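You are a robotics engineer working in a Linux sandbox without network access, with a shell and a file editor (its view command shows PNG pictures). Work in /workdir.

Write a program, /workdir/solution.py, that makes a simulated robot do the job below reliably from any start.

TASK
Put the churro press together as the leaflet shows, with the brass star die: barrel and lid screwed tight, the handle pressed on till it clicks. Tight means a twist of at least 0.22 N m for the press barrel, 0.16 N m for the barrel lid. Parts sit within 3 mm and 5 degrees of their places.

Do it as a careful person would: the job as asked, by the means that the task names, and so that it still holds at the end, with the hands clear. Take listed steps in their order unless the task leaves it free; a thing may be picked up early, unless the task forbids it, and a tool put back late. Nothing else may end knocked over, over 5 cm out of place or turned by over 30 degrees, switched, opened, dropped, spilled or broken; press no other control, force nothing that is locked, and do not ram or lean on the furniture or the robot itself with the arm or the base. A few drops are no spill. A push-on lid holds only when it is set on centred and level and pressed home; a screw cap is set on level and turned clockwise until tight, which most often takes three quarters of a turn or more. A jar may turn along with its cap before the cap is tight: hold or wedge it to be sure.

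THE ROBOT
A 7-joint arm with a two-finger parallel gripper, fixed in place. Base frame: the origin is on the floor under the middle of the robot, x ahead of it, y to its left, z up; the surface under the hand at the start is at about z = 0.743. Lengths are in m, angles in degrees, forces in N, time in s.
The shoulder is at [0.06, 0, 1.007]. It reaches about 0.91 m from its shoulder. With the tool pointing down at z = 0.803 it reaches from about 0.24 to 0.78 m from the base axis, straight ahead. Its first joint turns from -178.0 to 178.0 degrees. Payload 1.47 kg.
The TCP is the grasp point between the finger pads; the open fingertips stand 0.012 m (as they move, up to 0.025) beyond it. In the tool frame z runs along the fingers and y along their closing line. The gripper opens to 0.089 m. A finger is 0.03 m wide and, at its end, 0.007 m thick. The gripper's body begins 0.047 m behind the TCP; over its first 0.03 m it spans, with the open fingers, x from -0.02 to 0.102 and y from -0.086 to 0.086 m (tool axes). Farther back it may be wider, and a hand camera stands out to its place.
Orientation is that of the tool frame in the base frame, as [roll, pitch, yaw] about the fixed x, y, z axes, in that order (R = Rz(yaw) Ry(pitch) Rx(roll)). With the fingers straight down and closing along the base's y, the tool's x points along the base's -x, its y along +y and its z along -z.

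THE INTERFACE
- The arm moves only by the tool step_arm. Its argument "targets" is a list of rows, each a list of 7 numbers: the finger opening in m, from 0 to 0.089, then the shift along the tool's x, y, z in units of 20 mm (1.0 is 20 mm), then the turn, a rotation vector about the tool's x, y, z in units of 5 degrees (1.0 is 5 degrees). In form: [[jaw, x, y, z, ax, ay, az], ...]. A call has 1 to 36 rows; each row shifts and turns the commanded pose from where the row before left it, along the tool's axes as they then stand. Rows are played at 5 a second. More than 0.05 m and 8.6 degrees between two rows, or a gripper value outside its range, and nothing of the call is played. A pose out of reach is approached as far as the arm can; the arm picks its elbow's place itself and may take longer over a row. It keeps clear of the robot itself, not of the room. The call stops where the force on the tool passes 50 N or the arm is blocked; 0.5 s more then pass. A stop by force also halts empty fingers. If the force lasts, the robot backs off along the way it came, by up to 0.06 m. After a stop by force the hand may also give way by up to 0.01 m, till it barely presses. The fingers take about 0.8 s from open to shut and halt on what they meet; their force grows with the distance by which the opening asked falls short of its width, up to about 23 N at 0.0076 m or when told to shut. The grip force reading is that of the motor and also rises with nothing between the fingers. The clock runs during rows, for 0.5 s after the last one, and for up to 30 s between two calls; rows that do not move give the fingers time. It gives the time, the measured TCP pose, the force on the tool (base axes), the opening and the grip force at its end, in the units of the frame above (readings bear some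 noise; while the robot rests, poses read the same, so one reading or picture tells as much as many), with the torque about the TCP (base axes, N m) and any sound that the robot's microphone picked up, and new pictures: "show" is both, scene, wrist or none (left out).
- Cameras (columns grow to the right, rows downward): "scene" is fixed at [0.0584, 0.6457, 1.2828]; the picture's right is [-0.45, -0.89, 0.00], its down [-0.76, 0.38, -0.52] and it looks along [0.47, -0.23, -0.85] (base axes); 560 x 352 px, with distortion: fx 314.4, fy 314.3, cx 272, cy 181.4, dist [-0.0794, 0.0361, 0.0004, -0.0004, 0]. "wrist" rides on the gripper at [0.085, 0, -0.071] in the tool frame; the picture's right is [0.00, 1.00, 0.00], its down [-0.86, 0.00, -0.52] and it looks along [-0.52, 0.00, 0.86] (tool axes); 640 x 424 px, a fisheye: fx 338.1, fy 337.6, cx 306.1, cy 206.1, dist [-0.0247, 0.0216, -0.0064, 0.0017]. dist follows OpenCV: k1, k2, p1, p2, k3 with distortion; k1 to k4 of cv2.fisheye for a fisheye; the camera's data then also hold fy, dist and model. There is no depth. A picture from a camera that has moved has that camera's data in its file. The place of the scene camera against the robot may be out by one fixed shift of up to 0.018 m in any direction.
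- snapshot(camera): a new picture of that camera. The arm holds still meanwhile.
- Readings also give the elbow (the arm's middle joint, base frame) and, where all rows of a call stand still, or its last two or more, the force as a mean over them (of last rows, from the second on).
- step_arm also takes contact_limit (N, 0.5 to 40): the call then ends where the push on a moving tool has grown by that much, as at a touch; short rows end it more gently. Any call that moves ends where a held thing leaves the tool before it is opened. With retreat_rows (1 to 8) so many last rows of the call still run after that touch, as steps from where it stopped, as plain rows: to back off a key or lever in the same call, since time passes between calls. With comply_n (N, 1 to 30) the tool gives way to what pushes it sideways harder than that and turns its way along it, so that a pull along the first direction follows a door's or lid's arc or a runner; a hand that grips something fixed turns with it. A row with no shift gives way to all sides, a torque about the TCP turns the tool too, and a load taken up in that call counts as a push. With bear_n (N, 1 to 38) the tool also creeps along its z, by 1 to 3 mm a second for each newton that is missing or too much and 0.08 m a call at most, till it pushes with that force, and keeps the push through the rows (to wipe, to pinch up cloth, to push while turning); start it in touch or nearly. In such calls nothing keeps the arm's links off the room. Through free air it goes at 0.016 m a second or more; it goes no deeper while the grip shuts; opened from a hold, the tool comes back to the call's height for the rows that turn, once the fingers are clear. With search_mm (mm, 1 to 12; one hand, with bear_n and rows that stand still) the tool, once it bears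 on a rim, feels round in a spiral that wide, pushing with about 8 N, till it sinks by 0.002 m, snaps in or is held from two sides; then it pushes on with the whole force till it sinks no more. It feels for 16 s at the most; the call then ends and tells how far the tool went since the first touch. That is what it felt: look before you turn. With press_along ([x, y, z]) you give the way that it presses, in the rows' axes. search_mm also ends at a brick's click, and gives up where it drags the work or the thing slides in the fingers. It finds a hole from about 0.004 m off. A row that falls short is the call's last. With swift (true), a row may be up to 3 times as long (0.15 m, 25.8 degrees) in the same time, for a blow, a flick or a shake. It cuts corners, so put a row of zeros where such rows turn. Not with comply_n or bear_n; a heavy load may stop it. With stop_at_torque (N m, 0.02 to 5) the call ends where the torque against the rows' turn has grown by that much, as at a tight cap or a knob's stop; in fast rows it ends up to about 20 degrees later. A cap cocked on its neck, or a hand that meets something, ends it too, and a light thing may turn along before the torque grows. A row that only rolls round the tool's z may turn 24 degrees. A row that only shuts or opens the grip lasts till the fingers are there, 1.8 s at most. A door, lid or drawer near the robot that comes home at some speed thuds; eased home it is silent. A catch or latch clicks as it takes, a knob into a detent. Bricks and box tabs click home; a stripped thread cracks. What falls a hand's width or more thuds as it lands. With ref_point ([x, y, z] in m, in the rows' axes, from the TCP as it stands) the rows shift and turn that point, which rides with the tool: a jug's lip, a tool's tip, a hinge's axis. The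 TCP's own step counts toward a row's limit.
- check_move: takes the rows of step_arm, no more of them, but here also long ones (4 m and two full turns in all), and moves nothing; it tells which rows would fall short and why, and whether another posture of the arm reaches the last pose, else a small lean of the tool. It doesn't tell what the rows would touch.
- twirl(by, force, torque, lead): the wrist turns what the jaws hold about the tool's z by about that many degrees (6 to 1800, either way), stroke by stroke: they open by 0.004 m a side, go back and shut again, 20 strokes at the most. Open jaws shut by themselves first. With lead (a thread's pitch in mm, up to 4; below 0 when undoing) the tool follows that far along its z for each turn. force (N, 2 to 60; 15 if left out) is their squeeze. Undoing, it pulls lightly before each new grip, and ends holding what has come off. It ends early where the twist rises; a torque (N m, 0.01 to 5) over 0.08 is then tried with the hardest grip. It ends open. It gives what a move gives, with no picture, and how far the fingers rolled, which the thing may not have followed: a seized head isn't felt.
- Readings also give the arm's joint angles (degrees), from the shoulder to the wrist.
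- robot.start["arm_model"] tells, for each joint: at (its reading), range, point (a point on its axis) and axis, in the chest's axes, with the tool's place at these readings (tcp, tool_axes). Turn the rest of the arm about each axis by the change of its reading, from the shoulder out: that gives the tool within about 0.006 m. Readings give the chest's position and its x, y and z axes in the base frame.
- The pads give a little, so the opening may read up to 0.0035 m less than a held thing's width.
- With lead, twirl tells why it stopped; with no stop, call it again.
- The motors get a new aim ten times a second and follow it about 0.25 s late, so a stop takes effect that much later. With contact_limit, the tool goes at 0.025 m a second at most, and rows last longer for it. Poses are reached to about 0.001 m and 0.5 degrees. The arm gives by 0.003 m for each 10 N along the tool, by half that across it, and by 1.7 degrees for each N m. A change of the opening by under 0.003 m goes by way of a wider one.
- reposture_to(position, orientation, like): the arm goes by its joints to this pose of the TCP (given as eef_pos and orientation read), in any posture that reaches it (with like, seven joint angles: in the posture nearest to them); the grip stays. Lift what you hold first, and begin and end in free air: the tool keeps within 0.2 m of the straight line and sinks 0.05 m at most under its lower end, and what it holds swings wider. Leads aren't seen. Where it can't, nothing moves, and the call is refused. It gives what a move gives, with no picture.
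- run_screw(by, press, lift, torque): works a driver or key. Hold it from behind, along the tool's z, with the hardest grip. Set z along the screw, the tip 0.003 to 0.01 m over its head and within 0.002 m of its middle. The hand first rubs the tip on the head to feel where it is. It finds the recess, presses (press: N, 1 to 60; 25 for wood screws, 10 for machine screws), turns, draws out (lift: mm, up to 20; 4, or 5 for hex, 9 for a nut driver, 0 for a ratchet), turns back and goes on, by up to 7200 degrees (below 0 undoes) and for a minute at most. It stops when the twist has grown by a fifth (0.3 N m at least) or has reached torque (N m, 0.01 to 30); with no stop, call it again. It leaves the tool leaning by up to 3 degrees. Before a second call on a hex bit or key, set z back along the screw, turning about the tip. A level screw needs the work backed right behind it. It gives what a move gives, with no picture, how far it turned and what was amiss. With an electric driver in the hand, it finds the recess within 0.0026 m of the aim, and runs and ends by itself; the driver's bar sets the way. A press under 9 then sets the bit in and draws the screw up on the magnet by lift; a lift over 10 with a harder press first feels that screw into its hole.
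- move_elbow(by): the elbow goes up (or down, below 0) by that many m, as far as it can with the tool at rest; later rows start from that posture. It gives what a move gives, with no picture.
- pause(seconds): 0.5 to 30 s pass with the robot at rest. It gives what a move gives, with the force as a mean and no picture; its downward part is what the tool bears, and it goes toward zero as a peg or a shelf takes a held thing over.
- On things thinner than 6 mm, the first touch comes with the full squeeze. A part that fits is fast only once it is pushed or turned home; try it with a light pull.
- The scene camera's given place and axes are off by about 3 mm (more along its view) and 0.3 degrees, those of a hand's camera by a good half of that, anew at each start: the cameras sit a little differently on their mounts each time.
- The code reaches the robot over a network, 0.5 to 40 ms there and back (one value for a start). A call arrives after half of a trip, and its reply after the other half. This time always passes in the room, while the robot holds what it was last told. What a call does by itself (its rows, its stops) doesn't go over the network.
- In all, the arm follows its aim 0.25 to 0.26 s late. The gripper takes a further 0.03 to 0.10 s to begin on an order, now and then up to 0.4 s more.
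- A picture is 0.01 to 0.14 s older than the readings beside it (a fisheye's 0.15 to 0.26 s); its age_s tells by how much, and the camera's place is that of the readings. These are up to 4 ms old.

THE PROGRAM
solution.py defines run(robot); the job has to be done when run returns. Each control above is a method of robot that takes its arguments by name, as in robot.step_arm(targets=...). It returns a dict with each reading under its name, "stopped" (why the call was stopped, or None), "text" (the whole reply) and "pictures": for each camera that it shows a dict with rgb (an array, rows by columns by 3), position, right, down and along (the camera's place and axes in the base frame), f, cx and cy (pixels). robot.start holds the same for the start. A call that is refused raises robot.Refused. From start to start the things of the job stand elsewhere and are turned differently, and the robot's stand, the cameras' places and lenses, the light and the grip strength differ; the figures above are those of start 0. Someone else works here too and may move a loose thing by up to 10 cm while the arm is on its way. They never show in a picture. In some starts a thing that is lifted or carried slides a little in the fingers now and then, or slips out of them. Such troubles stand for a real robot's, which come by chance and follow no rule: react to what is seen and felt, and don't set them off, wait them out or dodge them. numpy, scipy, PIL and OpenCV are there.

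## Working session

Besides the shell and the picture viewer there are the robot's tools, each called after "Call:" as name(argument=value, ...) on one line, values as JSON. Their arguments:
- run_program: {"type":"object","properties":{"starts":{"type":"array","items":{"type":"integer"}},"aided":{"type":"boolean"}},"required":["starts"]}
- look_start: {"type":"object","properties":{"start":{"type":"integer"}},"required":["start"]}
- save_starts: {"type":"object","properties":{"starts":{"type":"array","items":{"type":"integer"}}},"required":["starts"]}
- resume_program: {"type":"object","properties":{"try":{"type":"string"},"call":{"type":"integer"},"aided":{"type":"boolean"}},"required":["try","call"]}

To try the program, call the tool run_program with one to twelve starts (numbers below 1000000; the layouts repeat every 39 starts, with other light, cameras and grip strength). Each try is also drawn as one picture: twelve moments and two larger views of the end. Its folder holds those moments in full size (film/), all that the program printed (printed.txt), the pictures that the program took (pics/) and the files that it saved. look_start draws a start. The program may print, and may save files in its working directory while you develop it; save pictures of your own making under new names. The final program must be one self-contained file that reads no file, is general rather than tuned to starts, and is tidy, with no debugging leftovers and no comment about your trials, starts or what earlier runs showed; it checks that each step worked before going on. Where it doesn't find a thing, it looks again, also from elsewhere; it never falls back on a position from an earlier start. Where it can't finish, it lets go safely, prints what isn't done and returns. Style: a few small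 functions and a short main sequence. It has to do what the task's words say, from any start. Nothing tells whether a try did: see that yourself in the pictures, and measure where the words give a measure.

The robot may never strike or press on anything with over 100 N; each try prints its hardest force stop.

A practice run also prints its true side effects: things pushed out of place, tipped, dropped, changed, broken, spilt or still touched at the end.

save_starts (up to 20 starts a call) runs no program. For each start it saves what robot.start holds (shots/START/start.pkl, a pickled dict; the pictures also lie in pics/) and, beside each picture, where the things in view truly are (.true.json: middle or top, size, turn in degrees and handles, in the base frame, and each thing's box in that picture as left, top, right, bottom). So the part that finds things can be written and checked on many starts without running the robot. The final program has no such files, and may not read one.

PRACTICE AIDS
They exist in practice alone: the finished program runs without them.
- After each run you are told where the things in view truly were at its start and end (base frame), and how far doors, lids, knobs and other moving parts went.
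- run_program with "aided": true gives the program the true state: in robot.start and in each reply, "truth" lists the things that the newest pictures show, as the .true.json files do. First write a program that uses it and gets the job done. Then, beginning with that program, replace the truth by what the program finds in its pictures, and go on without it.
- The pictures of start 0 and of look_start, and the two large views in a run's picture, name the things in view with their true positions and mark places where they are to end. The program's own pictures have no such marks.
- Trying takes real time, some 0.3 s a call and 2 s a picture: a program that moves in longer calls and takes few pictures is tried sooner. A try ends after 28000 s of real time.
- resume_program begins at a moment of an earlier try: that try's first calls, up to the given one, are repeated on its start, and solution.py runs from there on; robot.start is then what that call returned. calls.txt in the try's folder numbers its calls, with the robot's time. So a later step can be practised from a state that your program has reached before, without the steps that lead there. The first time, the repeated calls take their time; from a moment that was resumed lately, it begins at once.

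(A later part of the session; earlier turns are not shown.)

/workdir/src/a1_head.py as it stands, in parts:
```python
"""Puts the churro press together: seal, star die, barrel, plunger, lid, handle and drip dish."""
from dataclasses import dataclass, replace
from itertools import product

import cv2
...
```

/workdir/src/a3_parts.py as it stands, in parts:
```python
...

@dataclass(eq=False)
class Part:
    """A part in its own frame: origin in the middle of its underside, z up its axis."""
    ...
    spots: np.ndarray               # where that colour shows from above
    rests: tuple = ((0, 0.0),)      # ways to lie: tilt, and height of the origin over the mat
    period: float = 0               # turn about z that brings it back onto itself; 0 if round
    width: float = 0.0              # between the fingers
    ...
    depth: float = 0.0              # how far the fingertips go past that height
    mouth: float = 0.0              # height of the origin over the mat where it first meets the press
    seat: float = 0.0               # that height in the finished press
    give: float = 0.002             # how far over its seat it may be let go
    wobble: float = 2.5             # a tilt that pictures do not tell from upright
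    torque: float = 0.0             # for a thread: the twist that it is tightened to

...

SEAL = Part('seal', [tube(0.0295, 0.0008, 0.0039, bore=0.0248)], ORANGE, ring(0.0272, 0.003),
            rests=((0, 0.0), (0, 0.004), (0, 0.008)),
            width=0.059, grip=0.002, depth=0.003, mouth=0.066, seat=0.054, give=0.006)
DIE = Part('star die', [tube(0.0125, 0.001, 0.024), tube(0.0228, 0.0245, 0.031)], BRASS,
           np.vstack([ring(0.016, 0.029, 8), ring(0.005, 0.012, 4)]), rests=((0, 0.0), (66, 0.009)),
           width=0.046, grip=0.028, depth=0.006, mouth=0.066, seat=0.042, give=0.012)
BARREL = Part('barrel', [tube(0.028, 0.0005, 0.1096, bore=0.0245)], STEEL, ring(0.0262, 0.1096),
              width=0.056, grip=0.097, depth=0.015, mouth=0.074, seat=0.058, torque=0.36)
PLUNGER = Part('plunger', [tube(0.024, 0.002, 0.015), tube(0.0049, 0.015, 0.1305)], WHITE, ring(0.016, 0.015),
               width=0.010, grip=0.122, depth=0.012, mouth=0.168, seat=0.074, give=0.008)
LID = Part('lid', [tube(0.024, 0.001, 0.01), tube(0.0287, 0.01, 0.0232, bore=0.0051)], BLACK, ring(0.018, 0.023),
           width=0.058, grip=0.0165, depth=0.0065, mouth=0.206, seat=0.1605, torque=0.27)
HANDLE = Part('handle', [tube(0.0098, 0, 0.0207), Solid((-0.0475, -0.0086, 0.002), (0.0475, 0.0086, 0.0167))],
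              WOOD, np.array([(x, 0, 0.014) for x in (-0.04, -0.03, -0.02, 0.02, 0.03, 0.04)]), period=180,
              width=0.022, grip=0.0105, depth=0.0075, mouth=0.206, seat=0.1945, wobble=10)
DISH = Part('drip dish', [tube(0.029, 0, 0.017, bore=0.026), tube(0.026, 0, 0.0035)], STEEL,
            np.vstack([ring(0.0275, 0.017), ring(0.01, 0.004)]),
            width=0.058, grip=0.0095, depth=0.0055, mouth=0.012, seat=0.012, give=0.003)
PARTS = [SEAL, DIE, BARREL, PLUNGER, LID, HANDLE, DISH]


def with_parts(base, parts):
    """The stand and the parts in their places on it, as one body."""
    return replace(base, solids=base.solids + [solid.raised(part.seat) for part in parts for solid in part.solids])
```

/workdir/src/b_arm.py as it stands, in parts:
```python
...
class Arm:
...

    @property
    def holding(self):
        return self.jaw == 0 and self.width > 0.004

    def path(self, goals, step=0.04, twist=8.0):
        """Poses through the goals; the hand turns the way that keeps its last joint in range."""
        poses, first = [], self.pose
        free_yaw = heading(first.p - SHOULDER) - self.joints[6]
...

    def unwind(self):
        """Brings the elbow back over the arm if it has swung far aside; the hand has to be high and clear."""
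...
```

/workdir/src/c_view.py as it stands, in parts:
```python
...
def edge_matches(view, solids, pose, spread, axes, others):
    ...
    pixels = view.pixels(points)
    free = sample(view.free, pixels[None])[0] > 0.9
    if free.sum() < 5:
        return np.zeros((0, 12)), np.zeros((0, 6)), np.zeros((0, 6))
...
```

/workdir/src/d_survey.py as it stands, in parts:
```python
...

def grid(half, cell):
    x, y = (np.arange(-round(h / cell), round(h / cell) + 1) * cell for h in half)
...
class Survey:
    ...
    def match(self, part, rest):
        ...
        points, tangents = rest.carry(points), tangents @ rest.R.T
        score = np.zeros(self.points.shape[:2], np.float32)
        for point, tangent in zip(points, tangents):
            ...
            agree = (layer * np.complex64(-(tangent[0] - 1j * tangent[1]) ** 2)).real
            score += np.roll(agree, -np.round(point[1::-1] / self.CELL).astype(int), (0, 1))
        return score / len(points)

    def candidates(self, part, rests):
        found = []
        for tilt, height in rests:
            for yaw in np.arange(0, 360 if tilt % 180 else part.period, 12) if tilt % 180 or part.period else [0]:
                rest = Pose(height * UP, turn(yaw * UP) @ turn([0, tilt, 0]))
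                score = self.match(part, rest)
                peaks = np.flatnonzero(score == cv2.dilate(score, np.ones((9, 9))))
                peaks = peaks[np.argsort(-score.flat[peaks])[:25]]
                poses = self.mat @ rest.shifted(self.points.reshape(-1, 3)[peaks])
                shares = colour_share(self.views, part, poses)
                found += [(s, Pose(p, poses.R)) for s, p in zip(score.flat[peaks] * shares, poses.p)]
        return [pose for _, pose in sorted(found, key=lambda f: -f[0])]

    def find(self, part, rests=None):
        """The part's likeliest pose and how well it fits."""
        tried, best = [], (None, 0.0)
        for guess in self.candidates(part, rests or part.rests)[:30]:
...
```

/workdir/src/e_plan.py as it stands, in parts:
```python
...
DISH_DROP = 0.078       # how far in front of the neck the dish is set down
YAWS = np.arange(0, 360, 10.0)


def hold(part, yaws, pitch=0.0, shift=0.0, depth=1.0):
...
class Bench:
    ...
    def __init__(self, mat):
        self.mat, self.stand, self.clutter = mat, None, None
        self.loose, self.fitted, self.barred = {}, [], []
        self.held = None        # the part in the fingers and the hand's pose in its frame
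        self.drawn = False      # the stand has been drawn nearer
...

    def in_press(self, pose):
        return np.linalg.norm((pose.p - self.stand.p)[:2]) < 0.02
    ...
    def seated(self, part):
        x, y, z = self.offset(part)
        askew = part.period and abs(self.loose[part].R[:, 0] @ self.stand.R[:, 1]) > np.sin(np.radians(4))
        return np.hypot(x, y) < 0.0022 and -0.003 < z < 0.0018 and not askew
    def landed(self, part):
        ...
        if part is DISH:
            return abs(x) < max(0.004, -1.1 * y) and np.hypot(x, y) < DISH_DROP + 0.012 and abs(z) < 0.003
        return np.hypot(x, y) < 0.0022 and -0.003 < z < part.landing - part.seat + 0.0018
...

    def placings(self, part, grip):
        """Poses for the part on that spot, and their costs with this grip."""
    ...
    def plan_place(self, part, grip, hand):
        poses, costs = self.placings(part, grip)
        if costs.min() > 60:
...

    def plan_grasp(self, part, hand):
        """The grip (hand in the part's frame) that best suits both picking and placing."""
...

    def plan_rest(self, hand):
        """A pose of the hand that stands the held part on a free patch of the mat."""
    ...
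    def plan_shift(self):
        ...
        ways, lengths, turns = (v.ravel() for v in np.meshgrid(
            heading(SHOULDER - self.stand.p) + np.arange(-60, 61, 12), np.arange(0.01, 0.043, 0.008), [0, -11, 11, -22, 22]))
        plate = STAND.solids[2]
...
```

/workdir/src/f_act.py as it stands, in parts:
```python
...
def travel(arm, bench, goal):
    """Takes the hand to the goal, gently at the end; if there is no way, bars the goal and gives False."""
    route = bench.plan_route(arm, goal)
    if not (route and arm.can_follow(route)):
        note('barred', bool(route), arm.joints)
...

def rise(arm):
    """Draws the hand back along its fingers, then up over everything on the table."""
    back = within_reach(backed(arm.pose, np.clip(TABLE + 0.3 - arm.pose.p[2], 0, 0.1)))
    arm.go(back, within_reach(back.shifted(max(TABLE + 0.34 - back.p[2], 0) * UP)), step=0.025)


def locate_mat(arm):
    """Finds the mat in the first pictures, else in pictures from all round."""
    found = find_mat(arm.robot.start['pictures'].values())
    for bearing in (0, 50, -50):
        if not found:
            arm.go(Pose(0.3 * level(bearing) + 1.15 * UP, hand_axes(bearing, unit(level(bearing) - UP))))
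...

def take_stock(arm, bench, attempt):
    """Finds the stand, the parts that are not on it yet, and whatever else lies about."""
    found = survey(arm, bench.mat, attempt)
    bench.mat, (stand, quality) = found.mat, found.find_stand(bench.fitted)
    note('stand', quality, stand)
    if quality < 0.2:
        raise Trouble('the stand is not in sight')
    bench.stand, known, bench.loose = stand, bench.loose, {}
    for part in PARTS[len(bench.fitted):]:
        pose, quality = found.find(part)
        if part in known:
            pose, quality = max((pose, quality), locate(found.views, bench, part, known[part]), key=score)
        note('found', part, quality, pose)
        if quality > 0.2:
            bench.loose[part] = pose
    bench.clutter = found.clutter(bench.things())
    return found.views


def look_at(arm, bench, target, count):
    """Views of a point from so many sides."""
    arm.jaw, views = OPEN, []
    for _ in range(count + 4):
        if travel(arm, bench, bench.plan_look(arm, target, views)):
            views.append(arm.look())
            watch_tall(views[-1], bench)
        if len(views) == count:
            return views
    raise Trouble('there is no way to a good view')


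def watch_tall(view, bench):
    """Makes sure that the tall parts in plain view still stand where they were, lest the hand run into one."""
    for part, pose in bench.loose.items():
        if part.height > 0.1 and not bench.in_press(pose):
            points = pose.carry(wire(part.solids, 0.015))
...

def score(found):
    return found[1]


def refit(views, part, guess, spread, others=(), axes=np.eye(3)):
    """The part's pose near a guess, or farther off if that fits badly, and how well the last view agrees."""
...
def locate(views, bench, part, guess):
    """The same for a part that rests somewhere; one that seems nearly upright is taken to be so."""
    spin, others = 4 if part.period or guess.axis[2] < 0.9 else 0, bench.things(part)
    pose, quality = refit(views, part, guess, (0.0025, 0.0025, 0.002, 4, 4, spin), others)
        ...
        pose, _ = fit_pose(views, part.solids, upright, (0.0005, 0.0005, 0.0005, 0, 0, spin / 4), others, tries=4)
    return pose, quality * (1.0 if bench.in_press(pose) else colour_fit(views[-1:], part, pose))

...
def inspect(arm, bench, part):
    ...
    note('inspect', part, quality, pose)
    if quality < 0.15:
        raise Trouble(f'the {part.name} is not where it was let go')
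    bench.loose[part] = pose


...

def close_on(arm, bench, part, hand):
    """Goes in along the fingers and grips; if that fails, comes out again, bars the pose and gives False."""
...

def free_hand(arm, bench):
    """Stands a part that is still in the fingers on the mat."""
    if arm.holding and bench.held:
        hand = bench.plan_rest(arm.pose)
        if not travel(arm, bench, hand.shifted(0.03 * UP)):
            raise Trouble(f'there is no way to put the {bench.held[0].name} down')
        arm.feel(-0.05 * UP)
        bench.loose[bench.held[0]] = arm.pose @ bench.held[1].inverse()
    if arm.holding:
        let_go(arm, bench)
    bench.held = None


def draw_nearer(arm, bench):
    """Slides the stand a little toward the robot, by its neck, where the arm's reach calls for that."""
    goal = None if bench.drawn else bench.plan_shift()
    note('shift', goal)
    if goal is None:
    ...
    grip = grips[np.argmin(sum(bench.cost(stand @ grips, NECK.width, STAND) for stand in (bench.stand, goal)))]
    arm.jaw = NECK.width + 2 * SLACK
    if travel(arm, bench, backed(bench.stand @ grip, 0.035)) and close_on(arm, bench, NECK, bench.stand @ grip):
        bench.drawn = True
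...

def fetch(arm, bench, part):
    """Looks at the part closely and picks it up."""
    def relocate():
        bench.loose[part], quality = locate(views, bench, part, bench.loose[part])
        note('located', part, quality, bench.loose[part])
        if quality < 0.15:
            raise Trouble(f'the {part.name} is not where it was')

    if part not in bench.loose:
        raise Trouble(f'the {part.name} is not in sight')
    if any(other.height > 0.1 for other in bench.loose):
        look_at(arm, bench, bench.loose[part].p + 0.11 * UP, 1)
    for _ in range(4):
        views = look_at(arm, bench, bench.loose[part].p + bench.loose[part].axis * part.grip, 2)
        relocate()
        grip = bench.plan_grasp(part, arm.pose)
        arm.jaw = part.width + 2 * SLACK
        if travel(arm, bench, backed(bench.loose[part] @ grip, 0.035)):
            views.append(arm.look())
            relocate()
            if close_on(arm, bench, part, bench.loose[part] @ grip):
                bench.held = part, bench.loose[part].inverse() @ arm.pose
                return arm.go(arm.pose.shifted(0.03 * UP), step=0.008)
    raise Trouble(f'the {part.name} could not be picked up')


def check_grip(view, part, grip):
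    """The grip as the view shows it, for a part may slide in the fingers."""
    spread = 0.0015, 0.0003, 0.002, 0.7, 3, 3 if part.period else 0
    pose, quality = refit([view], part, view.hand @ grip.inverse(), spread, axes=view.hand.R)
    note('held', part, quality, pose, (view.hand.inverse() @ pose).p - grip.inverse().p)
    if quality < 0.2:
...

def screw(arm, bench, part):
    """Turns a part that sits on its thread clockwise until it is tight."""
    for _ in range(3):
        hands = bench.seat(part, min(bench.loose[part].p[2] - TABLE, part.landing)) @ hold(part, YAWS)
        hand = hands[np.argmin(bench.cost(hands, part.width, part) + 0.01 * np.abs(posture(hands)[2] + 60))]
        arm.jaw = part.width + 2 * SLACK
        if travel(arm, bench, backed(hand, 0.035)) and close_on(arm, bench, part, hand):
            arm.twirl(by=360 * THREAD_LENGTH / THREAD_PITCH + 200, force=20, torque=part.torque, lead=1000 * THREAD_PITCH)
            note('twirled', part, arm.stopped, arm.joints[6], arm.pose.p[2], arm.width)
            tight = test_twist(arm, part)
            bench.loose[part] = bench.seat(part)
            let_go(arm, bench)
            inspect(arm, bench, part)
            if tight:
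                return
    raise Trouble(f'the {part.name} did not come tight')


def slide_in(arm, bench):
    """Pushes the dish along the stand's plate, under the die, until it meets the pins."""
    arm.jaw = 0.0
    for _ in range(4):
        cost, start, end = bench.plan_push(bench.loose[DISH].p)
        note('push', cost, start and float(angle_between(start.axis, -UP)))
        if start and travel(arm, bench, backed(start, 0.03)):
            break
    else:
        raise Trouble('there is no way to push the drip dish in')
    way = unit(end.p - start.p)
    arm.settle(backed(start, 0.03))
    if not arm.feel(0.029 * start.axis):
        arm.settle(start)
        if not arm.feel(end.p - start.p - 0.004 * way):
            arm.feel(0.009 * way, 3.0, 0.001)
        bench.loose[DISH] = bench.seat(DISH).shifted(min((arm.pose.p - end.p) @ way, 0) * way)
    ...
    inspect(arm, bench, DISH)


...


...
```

View /workdir/tmp/o.png

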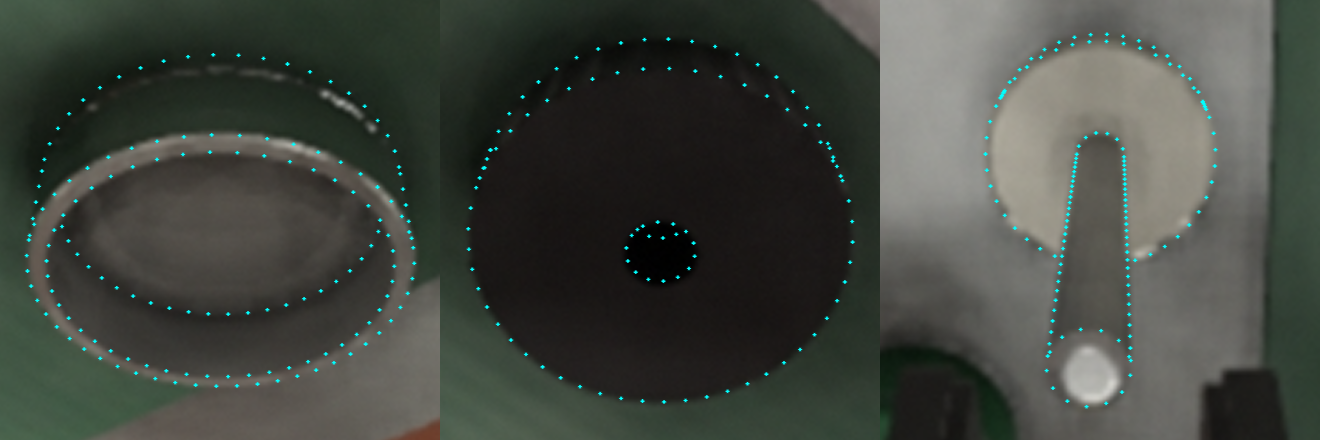

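```bash
cd /workdir; cp -r src tmp/src_020; cat > tmp/e1.py <<'E'
import sys; sys.path.insert(0,'/workdir/tmp')
from ed import *
# ---- head
sub('a1_head.py','from dataclasses import dataclass, replace\n','from contextlib import suppress\nfrom dataclasses import dataclass, replace\n')
# ---- parts
sub('a3_parts.py','''@dataclass(eq=False)
class Part:''','''def resting(height=0.0, tilt=0.0, roll=0.0):
    """A way to lie on the mat: the height of the origin, and the turns from upright about y and x."""
    return Pose(height * UP, turn([0, tilt, 0]) @ turn([roll, 0, 0]))


@dataclass(eq=False)
class Part:''')
sub('a3_parts.py','''    rests: tuple = ((0, 0.0),)      # ways to lie: tilt, and height of the origin over the mat
''','''    rests: tuple = (resting(),)     # ways in which it is laid out
    falls: tuple = ()               # further ways to lie after a fall
''')
sub('a3_parts.py','''    mouth: float = 0.0  ''','''    regrip: tuple = ()              # another width and height, for standing it up again
    mouth: float = 0.0  ''')
sub('a3_parts.py','''    wobble: float = 2.5 ''','''    least: float = 0.2              # a fit to the pictures below this is some other thing
    wobble: float = 2.5 ''')
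s=open('/workdir/src/a3_parts.py').read()
i=s.index("SEAL = Part("); j=s.index("PARTS = [")
s=s[:i]+'''SEAL = Part('seal', [tube(0.0295, 0.0008, 0.0039, bore=0.0248)], ORANGE, ring(0.0272, 0.003),
            rests=(resting(), resting(0.004), resting(0.008)),
            width=0.059, grip=0.002, depth=0.003, mouth=0.066, seat=0.054, give=0.006)
DIE = Part('star die', [tube(0.0125, 0.001, 0.024), tube(0.0228, 0.0245, 0.031)], BRASS,
           np.vstack([ring(0.016, 0.029, 8), ring(0.005, 0.012, 4)]),
           rests=(resting(), resting(0.009, 66)), falls=(resting(0.031, 180),), regrip=(0.025, 0.013),
           width=0.046, grip=0.028, depth=0.006, mouth=0.066, seat=0.042, give=0.012)
BARREL = Part('barrel', [tube(0.028, 0.0005, 0.1096, bore=0.0245)], STEEL, ring(0.0262, 0.1096),
              falls=(resting(0.028, 90),), regrip=(0.056, 0.075),
              width=0.056, grip=0.097, depth=0.015, mouth=0.074, seat=0.058, torque=0.33)
PLUNGER = Part('plunger', [tube(0.024, 0.002, 0.015), tube(0.0049, 0.015, 0.1305)], WHITE, ring(0.016, 0.012),
               falls=(resting(0.026, 99.4),), regrip=(0.010, 0.06),
               width=0.010, grip=0.122, depth=0.012, mouth=0.168, seat=0.074, give=0.008)
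LID = Part('lid', [tube(0.024, 0.001, 0.01), tube(0.0287, 0.01, 0.0232, bore=0.0051)], BLACK, ring(0.018, 0.019),
           falls=(resting(0.0232, 180), resting(0.0287, 90)), regrip=(0.058, 0.014),
           width=0.058, grip=0.0165, depth=0.0065, mouth=0.206, seat=0.1605, torque=0.27)
HANDLE = Part('handle', [tube(0.0098, 0, 0.0207), Solid((-0.0475, -0.0086, 0.002), (0.0475, 0.0086, 0.0167))],
              WOOD, np.array([(x, 0, 0.012) for x in (-0.04, -0.03, -0.02, 0.02, 0.03, 0.04)]), period=180,
              falls=(resting(0.0207, 180), resting(0.0098, 0, 90), resting(0.0475, 90)),
              width=0.022, grip=0.0105, depth=0.0075, mouth=0.206, seat=0.1945, wobble=10)
DISH = Part('drip dish', [tube(0.029, 0, 0.017, bore=0.026), tube(0.026, 0, 0.0035)], STEEL,
            np.vstack([ring(0.0275, 0.017), ring(0.01, 0.004)]), falls=(resting(0.017, 180), resting(0.029, 90)),
            width=0.058, grip=0.0095, depth=0.0055, mouth=0.012, seat=0.012, give=0.003, least=0.33)
'''+s[j:]
open('/workdir/src/a3_parts.py','w').write(s)
# ---- arm
sub('b_arm.py','''    def unwind(self):''','''    def lift_elbow(self):
        if abs(np.prod(np.sin(np.radians(self.joints[1:3])))) > 0.35:
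            self.read(self.robot.move_elbow(by=0.3))

    def unwind(self):''')
# ---- view
sub('c_view.py','''    free = sample(view.free, pixels[None])[0] > 0.9
    if free.sum() < 5:''','''    free = sample(view.free, pixels[None])[0] > 0.9 if len(points) else []
    if np.sum(free) < 5:''')
# ---- survey
func('d_survey.py','candidates','''
    def candidates(self, part, rests):
        """Poses for the part, the best by edges and colour first."""
        found = []
        for way in rests:
            span = part.period if abs(way.axis[2]) > 0.99 else 360
            for yaw in np.arange(0, span or 1, 12):
                rest = Pose(way.p, turn(yaw * UP) @ way.R)
                score = self.match(part, rest)
                peaks = np.flatnonzero(score == cv2.dilate(score, np.ones((9, 9))))
                peaks = peaks[np.argsort(-score.flat[peaks])[:25]]
                poses = self.mat @ rest.shifted(self.points.reshape(-1, 3)[peaks])
                shares = colour_share(self.views, part, poses)
                found += [(s, Pose(p, poses.R)) for s, p in zip(score.flat[peaks] * shares, poses.p)]
        return [pose for _, pose in sorted(found, key=lambda f: -f[0])]
''')
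func('d_survey.py','find','''
    def find(self, part, rests):
        """The part's likeliest pose and how well it fits."""
        tried, best = [], (None, 0.0)
        for guess in self.candidates(part, rests)[:30]:
            if len(tried) < 5 and best[1] < 0.45 and all(np.linalg.norm(guess.p - p) > 0.008 for p in tried):
                tried.append(guess.p)
                spin = 5 if part.period or abs(guess.axis[2]) < 0.9 else 0
                pose, quality = fit_pose(self.views, part.solids, guess, (0.002, 0.002, 0.0015, 5, 5, spin), tries=24)
                best = max(best, (pose, quality * colour_fit(self.views, part, pose)), key=score)
        return best

    def find_fallen(self, part):
        """The same for a part that may lie any way up, on the mat or on the stand's plate."""
        return max((self.find(part, [way, way.shifted(PLATE_TOP * UP)]) for way in part.rests + part.falls), key=score)
''')
sub('d_survey.py','''                score = self.match(part, rest)
                peaks = np.flatnonzero(score == cv2.dilate(score, np.ones((9, 9))))
                peaks = peaks[np.argsort(-score.flat[peaks])[:25]]''','''                match = self.match(part, rest)
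                peaks = np.flatnonzero(match == cv2.dilate(match, np.ones((9, 9))))
                peaks = peaks[np.argsort(-match.flat[peaks])[:25]]''')
sub('d_survey.py','zip(score.flat[peaks] * shares','zip(match.flat[peaks] * shares')
sub('d_survey.py','''        score = np.zeros(self.points.shape[:2], np.float32)''','''        total = np.zeros(self.points.shape[:2], np.float32)''')
sub('d_survey.py','            score += np.roll','            total += np.roll')
sub('d_survey.py','        return score / len(points)','        return total / len(points)')
sub('d_survey.py','sorted(found, key=lambda f: -f[0])]','sorted(found, key=lambda f: -f[0])]')
sub('d_survey.py','''def grid(half, cell):''','''def score(found):
    return found[1]


def grid(half, cell):''')
func('f_act.py','score','')
# ---- plan
func('e_plan.py','hold','''
def hold(part, yaws, pitch=0.0, shift=0.0, depth=1.0, roll=0.0):
    """Hand poses in the part's frame: turned by yaws, pitched about the closing line, slid along the pads."""
    R = turn(np.multiply.outer(yaws, UP)) @ turn([roll, 0, 0]) @ turn([0, pitch, 0]) @ np.diag([1.0, -1.0, -1.0])
    return Pose(part.grip * UP + R @ [shift, 0, depth * part.depth - fingertip(part.width)], R)
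''')
func('e_plan.py','holds','''
def holds(part, pitches, rolls=(0,)):
    """Ways to hold the part that keep it clear of the palm, with their costs, the plainest first."""
    ways = product(pitches, (0, -0.008, 0.008), (1, 0.6), rolls)
    points, palm = wire(part.solids, 0.01), Solid((-0.03, -0.05, -0.2), (0.106, 0.05, -0.05))
    found = [(0.12 * min(abs(pitch), 70) + 300 * abs(shift) + 6 * (1 - depth),
              hold(part, part.yaws, pitch, shift, depth, roll)) for pitch, shift, depth, roll in ways]
    return sorted((way for way in found if palm.distance(way[1][0].local(points)).min() > 0.006), key=lambda f: f[0])
''')
sub('a3_parts.py','''    @property
    def landing(self):''','''    @property
    def yaws(self):
        """Turns about z after which it looks the same."""
        return np.arange(0.0, 360, self.period or 10)

    @property
    def landing(self):''')
sub('e_plan.py',"        self.loose, self.fitted, self.barred = {}, [], []\n","        self.loose, self.fitted, self.barred, self.dropped = {}, [], [], set()\n")
func('e_plan.py','in_press','''
    def todo(self):
        return [part for part in PARTS if part not in self.fitted]

    def at_press(self, pose):
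        return np.linalg.norm((pose.p - self.stand.p)[:2]) < 0.04
''')
sub('e_plan.py','np.sin(np.radians(4))','np.sin(np.radians(3))')
sub('e_plan.py','abs(x) < max(0.004, -1.1 * y) and','abs(x) < 0.012 - y and')
func('e_plan.py','placings','''
    def placings(self, part, grip, width):
        """Poses for the part on that spot, and their costs with this grip."""
        poses = self.spot(part) @ Pose(np.zeros((len(part.yaws), 3)), turn(np.outer(part.yaws, UP)))
        return poses, sum(self.cost((poses @ grip).shifted(rise * UP), width, part)
                          for rise in (part.give, part.mouth - part.landing + 0.008))

    def free_spots(self, part):
        """The best few free patches of the mat for the part, with their costs."""
        spots = self.mat.carry(grid(np.subtract(MAT_HALF, 0.05), 0.02).reshape(-1, 3))
        costs = self.shortfall(spots[:, None] + np.vstack([ring(0.03, 0.04), ring(0.03, 0.02), ring(0.015, 0.02, 6)]),
                               0.02, part)
        costs += 100 * (0.2 - np.linalg.norm(spots - self.stand.p, axis=1)).clip(0)
        costs += 30 * np.abs(np.linalg.norm((spots - SHOULDER)[:, :2], axis=1) - 0.44)
        best = []
        for index in np.argsort(costs):
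            if len(best) < 6 and all(np.linalg.norm(spots[index] - spots[other]) > 0.05 for other in best):
                best.append(index)
        return spots[best], costs[best] - costs.min()

    def standings(self, part, grip, width, patches):
        """Poses that stand the part on a patch, or lay it on its side for another grip, and their costs."""
        hinge = np.array([0.0, 1.0, 0.0]) if part.period else grip.R[:, 1]
        tilts = {0: 0.0, 90: 25.0} if part.period else {0: 0.0, 15: 6.0, 90: 25.0, 100: 30.0}
        ways = [(spot, turn(yaw * UP) @ turn(side * tilt * hinge), spot_cost + cost)
                for (spot, spot_cost), (tilt, cost), yaw in product(zip(*patches), tilts.items(), YAWS[::3])
                for side in {1, np.sign(-tilt) or 1}]
        spots, R, costs = (np.array(v) for v in zip(*ways))
        points = wire(part.solids, 0.014)
        poses = Pose(spots - R[..., 2] * part.height / 2, R)
        poses = poses.shifted((TABLE - poses.carry(points)[..., 2].min(1, keepdims=True)) * UP)
        costs += 10 * np.sum(poses.axis * level(heading(spots - SHOULDER)), -1).clip(0)
        return poses, costs + self.leaning_cost((poses @ grip).shifted(0.002 * UP), width, part)

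    def leaning_cost(self, hands, width, but):
        """The cost of poses that work on the mat, where the hand cannot lean far."""
        leans = angle_between(hands.axis, -UP)
        costs = np.full(len(leans), np.inf)
        costs[leans < 70] = 0.03 * leans[leans < 70] + self.cost(hands[leans < 70], width, but)
        return costs
''')
sub('e_plan.py','poses, costs = self.placings(part, grip)','poses, costs = self.placings(part, grip, part.width)')
func('e_plan.py','plan_grasp','''
    def best_grip(self, part, width, ways, ends, hand):
        """Of the ways to hold it, the grip (hand in the part's frame) that best suits picking and putting down."""
        best, best_cost = None, np.inf
        for cost, grips in ways:
            if cost >= best_cost:
                break
            hands = self.loose[part] @ grips
            cost = cost + self.leaning_cost(hands, width, part)
            if cost.min() >= best_cost:
                continue
            cost += ends(part, grips[0], width)[1].min() + 0.004 * angle_between(hands.R[..., 0], hand.R[:, 0])
            for clear in (backed(hands, 0.035), hands.shifted(0.02 * UP)):
                cost[cost < best_cost] += 0.5 * self.cost(clear[cost < best_cost], width, part)
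            if cost.min() < best_cost:
                best, best_cost = grips[cost.argmin()], cost.min()
        return best, best_cost

    def plan_grasp(self, part, hand):
        """A grip, the part's width there, and whether that takes it to the press or only stands it up."""
        grip, cost = self.best_grip(part, part.width, holds(part, np.arange(-67.5, 68, 7.5)), self.placings, hand)
        plan = grip, part.width, True
        note('plan', part, round(cost, 1), grip and round(float(angle_between(grip.axis, -UP))))
        if cost > 30:
            width, height = part.regrip or (part.width, part.grip)
            ways = holds(replace(part, width=width, grip=height, depth=min(part.depth, 0.007)),
                         np.arange(-180, 180, 7.5), (0, 90) if part.period else (0,))
            other, detour = self.best_grip(part, width, ways, partial(self.standings, patches=self.free_spots(part)), hand)
            note('rescue', part, round(detour, 1), other and round(float(angle_between(other.axis, -UP))))
            if detour + 15 < cost:
                plan = other, width, False
        if plan[0] is None:
            raise Trouble(f'the {part.name} is out of reach')
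        return plan
''')
sub('a1_head.py','from itertools import product\n','from functools import partial\nfrom itertools import product\n')
func('e_plan.py','plan_rest','''
    def plan_rest(self, arm):
        """A pose of the hand that puts the held part down on the mat."""
        part, grip = self.held
        poses, costs = self.standings(part, grip, arm.width, self.free_spots(part))
        costs += 10 * np.linalg.norm(poses.p - arm.pose.p, axis=1)
        note('rest', part, costs.min(), poses[costs.argmin()])
        return (poses @ grip)[np.argmin(costs + 0.01 * angle_between((poses @ grip).R[..., 0], arm.pose.R[:, 0]))]
''')
sub('e_plan.py','np.arange(0.01, 0.043, 0.008), [0, -11, 11, -22, 22]','np.arange(0.008, 0.041, 0.008), [0, -10, 10, -20, 20]')
# ---- act
sub('f_act.py','''    route = bench.plan_route(arm, goal)
    if not''','''    arm.lift_elbow()
    route = bench.plan_route(arm, goal)
    if not''')
func('f_act.py','rise','''
def rise(arm):
    """Draws the hand back along its fingers, then up over everything on the table."""
    arm.lift_elbow()
    if arm.pose.p[2] < TABLE + 0.25:
        arm.move(within_reach(backed(arm.pose, 0.08)), step=0.005, contact_limit=15)
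        arm.move(within_reach(arm.pose.shifted(0.02 * UP)), step=0.005, contact_limit=15)
    if arm.stopped and 'force' in arm.stopped and arm.pose.p[2] < TABLE + 0.25:
        raise Trouble('the hand is caught on something')
    arm.move(within_reach(arm.pose.shifted(max(TABLE + 0.34 - arm.pose.p[2], 0) * UP)), step=0.025)
''')
func('f_act.py','take_stock','''
def take_stock(arm, bench, attempt):
    """Finds the stand, the parts that are not on it yet, and whatever else lies about."""
    found = survey(arm, bench.mat, attempt)
    on_press = {part: bench.stand.inverse() @ pose for part, pose in bench.loose.items() if bench.at_press(pose)}
    bench.mat, (stand, quality) = found.mat, found.find_stand(bench.fitted + list(on_press))
    note('stand', quality, stand)
    if quality < 0.2:
        raise Trouble('the stand is not in sight')
    bench.stand, known = stand, bench.loose
    bench.loose = {part: stand @ pose for part, pose in on_press.items()}
    for part in bench.todo():
        if part not in on_press:
            pose, quality = find_part(found, bench, part, known.get(part))
            note('found', part, quality, pose)
            if quality > part.least:
                bench.loose[part] = pose
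    bench.clutter = found.clutter(bench.things())
    return found.views


def find_part(found, bench, part, last):
    """A part's pose and fit in a survey: as laid out, where it was last, or else fallen."""
    best = found.find(part, part.rests)
    if last:
        pose, _ = locate(found.views, bench, part, last)
        quality = fit_pose(found.views, part.solids, pose, (0,) * 6, bench.things(), tries=1)[1]
        best = max(best, (pose, quality * colour_fit(found.views, part, pose)), key=score)
    if part in bench.dropped or best[1] < part.least + 0.08:
        best = max(best, found.find_fallen(part), key=score)
    return best
''')
sub('f_act.py','bench.in_press(','bench.at_press(',2)
sub('f_act.py',"spin, others = 4 if part.period or guess.axis[2] < 0.9 else 0","spin, others = 4 if part.period or abs(guess.axis[2]) < 0.9 else 0")
sub('f_act.py',"else colour_fit(views[-1:], part, pose))","else np.sqrt(colour_fit(views[-1:], part, pose)))")
sub('f_act.py','''    if quality < 0.15:
        raise Trouble(f'the {part.name} is not where it was let go')''','''    if quality < 0.15:
        del bench.loose[part]
        bench.dropped.add(part)
        raise Trouble(f'the {part.name} is not where it was let go')''')
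func('f_act.py','close_on','''
def close_on(arm, bench, hand, width):
    """Goes in along the fingers and grips; if that fails, comes out again, bars the pose and gives False."""
    arm.settle(backed(hand, 0.035))
    outside = arm.pose
    if not arm.feel(0.034 * hand.axis):
        arm.settle(hand)
    note('reached', (hand.p - arm.pose.p) @ hand.R)
    if (hand.p - arm.pose.p) @ hand.axis < 0.0025:
        arm.grip(0.0)
        note('gripped', width, arm.width, np.round(arm.joints).tolist())
        if -0.004 < arm.width - width < 0.002:
            return True
    arm.grip(width + 2 * SLACK)
    arm.go(outside, step=0.01)
    bench.barred.append(hand)
    return False


def take_hold(arm, bench, hand, width):
    arm.jaw = width + 2 * SLACK
    return travel(arm, bench, backed(hand, 0.035)) and close_on(arm, bench, hand, width)
''')
func('f_act.py','free_hand','''
def free_hand(arm, bench):
    """Puts a part that is still in the fingers down on the mat, or notes where one has slipped out."""
    if bench.held:
        part, grip = bench.held
        with suppress(Trouble):
            any(arm.holding and travel(arm, bench, bench.plan_rest(arm).shifted(0.02 * UP)) for _ in range(3))
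        if arm.holding:
            arm.feel((TABLE - arm.pose.p[2] - 0.02) * UP)
        pose = arm.pose @ grip.inverse()
        if not arm.holding:
            bench.dropped.add(part)
            pose = bench.spot(part) if bench.at_press(pose) else Pose(pose.p * [1, 1, 0] + TABLE * UP, pose.R)
        bench.loose[part], bench.held = pose, None
    if arm.holding:
        let_go(arm, bench)
''')
sub('f_act.py','''    arm.jaw = NECK.width + 2 * SLACK
    if travel(arm, bench, backed(bench.stand @ grip, 0.035)) and close_on(arm, bench, NECK, bench.stand @ grip):''','''    if take_hold(arm, bench, bench.stand @ grip, NECK.width):''')
func('f_act.py','fetch','''
def fetch(arm, bench, part):
    """Looks at the part closely and picks it up; True if that grip will do for the press."""
    def relocate():
        bench.loose[part], quality = locate(views, bench, part, bench.loose[part])
        note('located', part, quality, bench.loose[part])
        if quality < 0.75 * part.least:
            raise Trouble(f'the {part.name} is not where it was')

    if part not in bench.loose:
        raise Trouble(f'the {part.name} is not in sight')
    if any(other.height > 0.1 for other in bench.loose):
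        look_at(arm, bench, bench.loose[part].p + 0.11 * UP, 1)
    for _ in range(4):
        views = look_at(arm, bench, bench.loose[part].p + bench.loose[part].axis * part.grip, 2)
        relocate()
        grip, width, direct = bench.plan_grasp(part, arm.pose)
        arm.jaw = width + 2 * SLACK
        if travel(arm, bench, backed(bench.loose[part] @ grip, 0.035)):
            views.append(arm.look())
            relocate()
            if close_on(arm, bench, bench.loose[part] @ grip, width):
                bench.held = part, bench.loose[part].inverse() @ arm.pose
                if not arm.feel(0.03 * UP, 15.0, 0.008):
                    return direct
                if arm.holding:
                    bench.barred.append(arm.pose)
                    let_go(arm, bench)
                raise Trouble(f'the {part.name} did not come up with the hand')
    raise Trouble(f'the {part.name} could not be picked up')
''')
func('f_act.py','screw','''
def screw(arm, bench, part):
    """Turns a part that sits on its thread clockwise until it is tight."""
    for _ in range(4):
        hands = bench.seat(part, min(bench.loose[part].p[2] - TABLE, part.landing)) @ hold(part, YAWS)
        hand = hands[np.argmin(bench.cost(hands, part.width, part) + 0.1 * np.abs(posture(hands)[2] + 80))]
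        if take_hold(arm, bench, hand, part.width):
            arm.twirl(by=360 * THREAD_LENGTH / THREAD_PITCH + 200, force=20, torque=part.torque,
                      lead=1000 * THREAD_PITCH)
            note('twirled', part, arm.stopped, np.round(arm.joints).tolist(), arm.pose.p[2], arm.width)
            tight = arm.stopped and test_twist(arm, part)
            bench.loose[part] = bench.seat(part)
            let_go(arm, bench)
            inspect(arm, bench, part)
            if tight:
                return
    raise Trouble(f'the {part.name} did not come tight')


def straighten(arm, bench):
    """Turns the handle, where it sits on the rod, along the bridge and presses it home."""
    grips = hold(HANDLE, HANDLE.yaws)
    grip = grips[np.argmin(bench.cost(bench.loose[HANDLE] @ grips, HANDLE.width, HANDLE))]
    if take_hold(arm, bench, bench.loose[HANDLE] @ grip, HANDLE.width):
        place = bench.plan_place(HANDLE, grip, arm.pose)
        arm.go(Pose(arm.pose.p, (place @ grip).R), twist=3)
        arm.feel(-0.006 * UP, 14.0)
        bench.loose[HANDLE] = place
        let_go(arm, bench)
        inspect(arm, bench, HANDLE)
''')
func('f_act.py','slide_in','''
def slide_in(arm, bench):
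    """Pushes the dish along the stand's plate toward the pins under the die; from afar, not quite all the way."""
    arm.jaw = 0.0
    for _ in range(4):
        cost, start, end = bench.plan_push(bench.loose[DISH].p)
        note('push', cost, start and float(angle_between(start.axis, -UP)), bench.offset(DISH))
        if start and travel(arm, bench, backed(start, 0.03)):
            break
    else:
        raise Trouble('there is no way to push the drip dish in')
    way, short = unit(end.p - start.p), 0.016 if np.linalg.norm(end.p - start.p) > 0.045 else 0.004
    arm.settle(backed(start, 0.03))
    if not arm.feel(0.029 * start.axis):
        arm.settle(start)
        if not arm.feel(end.p - start.p - short * way) and short < 0.01:
            arm.feel(0.007 * way, 3.0, 0.001)
        bench.loose[DISH] = bench.seat(DISH).shifted(min((arm.pose.p - end.p) @ way, 0) * way)
    note('pushed', (arm.pose.p - end.p) @ way, arm.force, arm.stopped, arm.joints)
    arm.go(start, backed(start, 0.03), step=0.012)
    inspect(arm, bench, DISH)
''')
func('f_act.py','assemble','''
def assemble(arm, bench, part):
    """One step of the leaflet, taken up wherever the part is now."""
    if part in bench.loose and bench.at_press(bench.loose[part]):
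        inspect(arm, bench, part)
    if not bench.landed(part):
        if part is DISH:
            bench.plan_entry()
        if not fetch(arm, bench, part):
            raise Trouble(f'the {part.name} has to be stood up first')
        put_on(arm, bench)
    if bench.landed(part) and part.torque:
        screw(arm, bench, part)
    for _ in range(5):
        if part in (HANDLE, DISH) and bench.landed(part) and not bench.seated(part):
            (slide_in if part is DISH else straighten)(arm, bench)
    if not bench.seated(part):
        raise Trouble(f'the {part.name} does not sit right')
    bench.fitted.append(part)
    del bench.loose[part]
    if part is DISH:
        bench.fitted.remove(HANDLE)
        bench.loose[HANDLE] = bench.seat(HANDLE)
''')
func('f_act.py','run','''
def run(robot):
    arm = Arm(robot)
    bench = Bench(locate_mat(arm))
    for attempt in range(24):
        try:
            free_hand(arm, bench)
            views = take_stock(arm, bench, attempt)
            if not arm.calibrated:
                calibrate(arm, bench, views)
            if not bench.fitted:
                draw_nearer(arm, bench)
            while bench.todo():
                assemble(arm, bench, bench.todo()[0])
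            break
        except (Trouble, robot.Refused) as trouble:
            note('TROUBLE', trouble)
    with suppress(Trouble, robot.Refused):
        free_hand(arm, bench)
        rise(arm)
    print('left to do:', [part.name for part in bench.todo()])
''')
E
python tmp/e1.py && ./build.sh
```

```text
1518 solution.py
```

```bash
cd /workdir; cat > tmp/e2.py <<'E'
import sys; sys.path.insert(0,'/workdir/tmp')
from ed import *
sub('e_plan.py','''        tilts = {0: 0.0, 90: 25.0} if part.period else {0: 0.0, 15: 6.0, 90: 25.0, 100: 30.0}
''','''        tilts = [(tilt, cost) for tilt, cost in TILTS if tilt % 90 == 0 or not part.period]
''')
sub('e_plan.py','''spot_cost + cost)
                for (spot, spot_cost), (tilt, cost), yaw in product(zip(*patches), tilts.items(), YAWS[::3])
                for side in {1, np.sign(-tilt) or 1}]''','''spot_cost + cost)
                for (spot, spot_cost), (tilt, cost), yaw in product(zip(*patches), tilts, YAWS[::3])
                for side in ((1, -1) if tilt else (1,))]''')
sub('e_plan.py','''YAWS = np.arange(0, 360, 10.0)
''','''YAWS = np.arange(0, 360, 10.0)
TILTS = [(0, 0.0), (15, 6.0), (90, 25.0), (100, 30.0)]      # at which a part may be put down, with their costs
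''')
sub('f_act.py','''                bench.loose[part] = pose
    bench.clutter''','''                bench.loose[part] = pose
            elif part is bench.todo()[0] and part in bench.dropped:
                bench.loose[part] = bench.seat(part)
    bench.clutter''')
sub('f_act.py','''    if quality < 0.15:
        del bench''','''    if quality < 0.2:
        del bench''')
E
python tmp/e2.py
cat > dev/sab.py <<'E'

# ================= dev sabotage: lay parts down before the job
import os
SAB={30:[('star die',[90,180]),('plunger',[90])], 69:[('lid',[90,180]),('barrel',[90])], 108:[('drip dish',[90,180]),('handle',[90,180])],
     13:[('barrel',[90]),('plunger',[90]),('lid',[90])], 4:[('star die',[90,180]),('drip dish',[90])], 43:[('handle',[90]),('lid',[90,180])]}
_draw=draw_nearer
def draw_nearer(arm,bench):
    todo=SAB.pop(int(os.getcwd().split('start')[-1]),[]) if 'start' in os.getcwd() else []
    keep=list(TILTS); placings=Bench.placings
    for name,tilts in todo:
        part=[p for p in PARTS if p.name==name][0]
        for t in tilts:
            note('SABOTAGE',name,t)
            TILTS[:]=[(t,0.0)]+([(165,5.0),(150,10.0)] if t==180 else [])
            Bench.placings=lambda s,p,g,w:(None,np.array([1e3]))
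            try:
                try: fetch(arm,bench,part)
                except Trouble as e: note('TROUBLE sab',e)
                free_hand(arm,bench); bench.dropped.add(part); take_stock(arm,bench,0)
            finally: TILTS[:]=keep; Bench.placings=placings
    if todo: note('SABOTAGE done')
    _draw(arm,bench)
E
cat > build.sh <<'E'
#!/bin/bash
cd /workdir
if [ "$1" = final ]; then cat src/*.py | grep -v '^ *note(' > solution.py; elif [ "$1" = sab ]; then cat src/*.py dev/wrap.py dev/sab.py > solution.py; else cat src/*.py dev/wrap.py > solution.py; fi
python -c "import ast;ast.parse(open('/workdir/solution.py').read())" && wc -l solution.py
E
./build.sh sab
cat > tmp/v3.py <<'E'
exec(open('dev/ds.py').read())
import time
V=views_of('runs/020_start13'); sv=[V[c] for c in (4,7,10,13,16)]
mat=find_mat([v.picture for v in sv])[0]; S=Survey(sv,mat); b=Bench(mat); b.stand=S.find_stand([])[0]
for p in PARTS:
    t=time.time(); a=S.find(p,p.rests); t1=time.time()
    print(p.name,round(a[1],2),'%.1fs'%(t1-t),[round(S.find(p,[w,w.shifted(0.01*UP)])[1],2) for w in p.falls],'%.1fs'%(time.time()-t1)); b.loose[p]=a[0]
b.clutter=S.clutter(b.things())
hand=V[21].hand
for p in PARTS:
    up=b.loose[p]
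    for w in p.falls:
        b.loose[p]=Pose(up.p*[1,1,0]+TABLE*UP+w.p,turn(40*UP)@w.R); t=time.time(); NOTES.clear()
        try: r=b.plan_grasp(p,hand)
        except Trouble as e: r=[None,None,e]
        print(p.name,round(float(angle_between(w.axis,UP))),[(n[0],)+n[2:] for n in NOTES],r[1:],'%.1fs'%(time.time()-t))
    b.loose[p]=up
# missing parts at the press
st=true_stand(V[119].T); b.stand=st
for calls,n in (((114,119),1),((179,184),2),((354,359),3),((486,491),4),((589,594),5),((646,651),6),((54,59),0)):
    b.fitted=PARTS[:n]; b.loose={}; p=PARTS[n]; vs=[V[c] for c in calls]; locate_press(vs,b)
    r=locate(vs,b,p,b.seat(p)); b.loose[p]=r[0]; print('missing',p.name,round(r[1],2),b.offset(p),b.seated(p),b.landed(p))
E
python tmp/v3.py
```

```text
1543 solution.py
seal 0.64 0.5s [] 0.0s
star die 0.62 1.3s [np.float64(0.29)] 0.6s
barrel 0.49 0.2s [np.float64(0.36)] 3.2s
plunger 0.7 0.2s [np.float64(0.23)] 2.0s
lid 0.63 0.2s [np.float64(0.39), np.float64(0.1)] 4.2s
handle 0.6 0.5s [np.float64(0.6), np.float64(0.4), np.float64(0.11)] 5.3s
drip dish 0.52 0.1s [np.float64(0.43), np.float64(0.27)] 4.3s
star die 180 [('plan', inf, None), ('rescue', np.float64(36.6), 142)] (0.025, False) 4.5s
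barrel 90 [('plan', inf, None), ('rescue', np.float64(34.5), 105)] (0.056, False) 4.7s
plunger 99 [('plan', np.float64(105.6), 68), ('rescue', np.float64(47.6), 82)] (0.01, False) 14.6s
lid 180 [('plan', inf, None), ('rescue', np.float64(38.8), 128)] (0.058, False) 6.8s
lid 90 [('plan', np.float64(30.4), 68), ('rescue', np.float64(22.2), 82)] (0.058, True) 11.4s
handle 180 [('plan', inf, None), ('rescue', np.float64(38.7), 135)] (0.022, False) 3.0s
handle 90 [('plan', inf, None), ('rescue', np.float64(35.1), 90)] (0.022, False) 1.2s
handle 90 [('plan', inf, None), ('rescue', np.float64(32.9), 90)] (0.022, False) 11.0s
drip dish 180 [('plan', inf, None), ('rescue', np.float64(41.0), 158)] (0.058, False) 6.5s
drip dish 90 [('plan', np.float64(10.7), 60)] (0.058, True) 1.0s
missing star die 0.56 [1. 1. 1.] False False
missing barrel 0.09 [1. 1. 1.] False False
missing plunger 0.03 [1. 1. 1.] False False
missing lid 0.27 [1. 1. 1.] False False
missing handle 0.13 [-0.0008  0.0038  0.0016] False False
missing drip dish 0.0 [-0.0016 -0.0018  0.0004] False True
missing seal 0.25 [ 0.0001 -0.0002  0.0008] True True
```

```bash
cd /workdir; cat > tmp/e3.py <<'E'
import sys; sys.path.insert(0,'/workdir/tmp')
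from ed import *
sub('f_act.py','''    return pose, quality * (1.0 if bench.at_press(pose) else np.sqrt(colour_fit(views[-1:], part, pose)))''','''    if bench.at_press(pose):
        return pose, quality * (part.colour in (STEEL, WHITE) or colour_share(views, part, pose)[0] > 0.25)
    return pose, quality * np.sqrt(colour_fit(views[-1:], part, pose))''')
E
python tmp/e3.py; ./build.sh sab
```

```text
1545 solution.py
```

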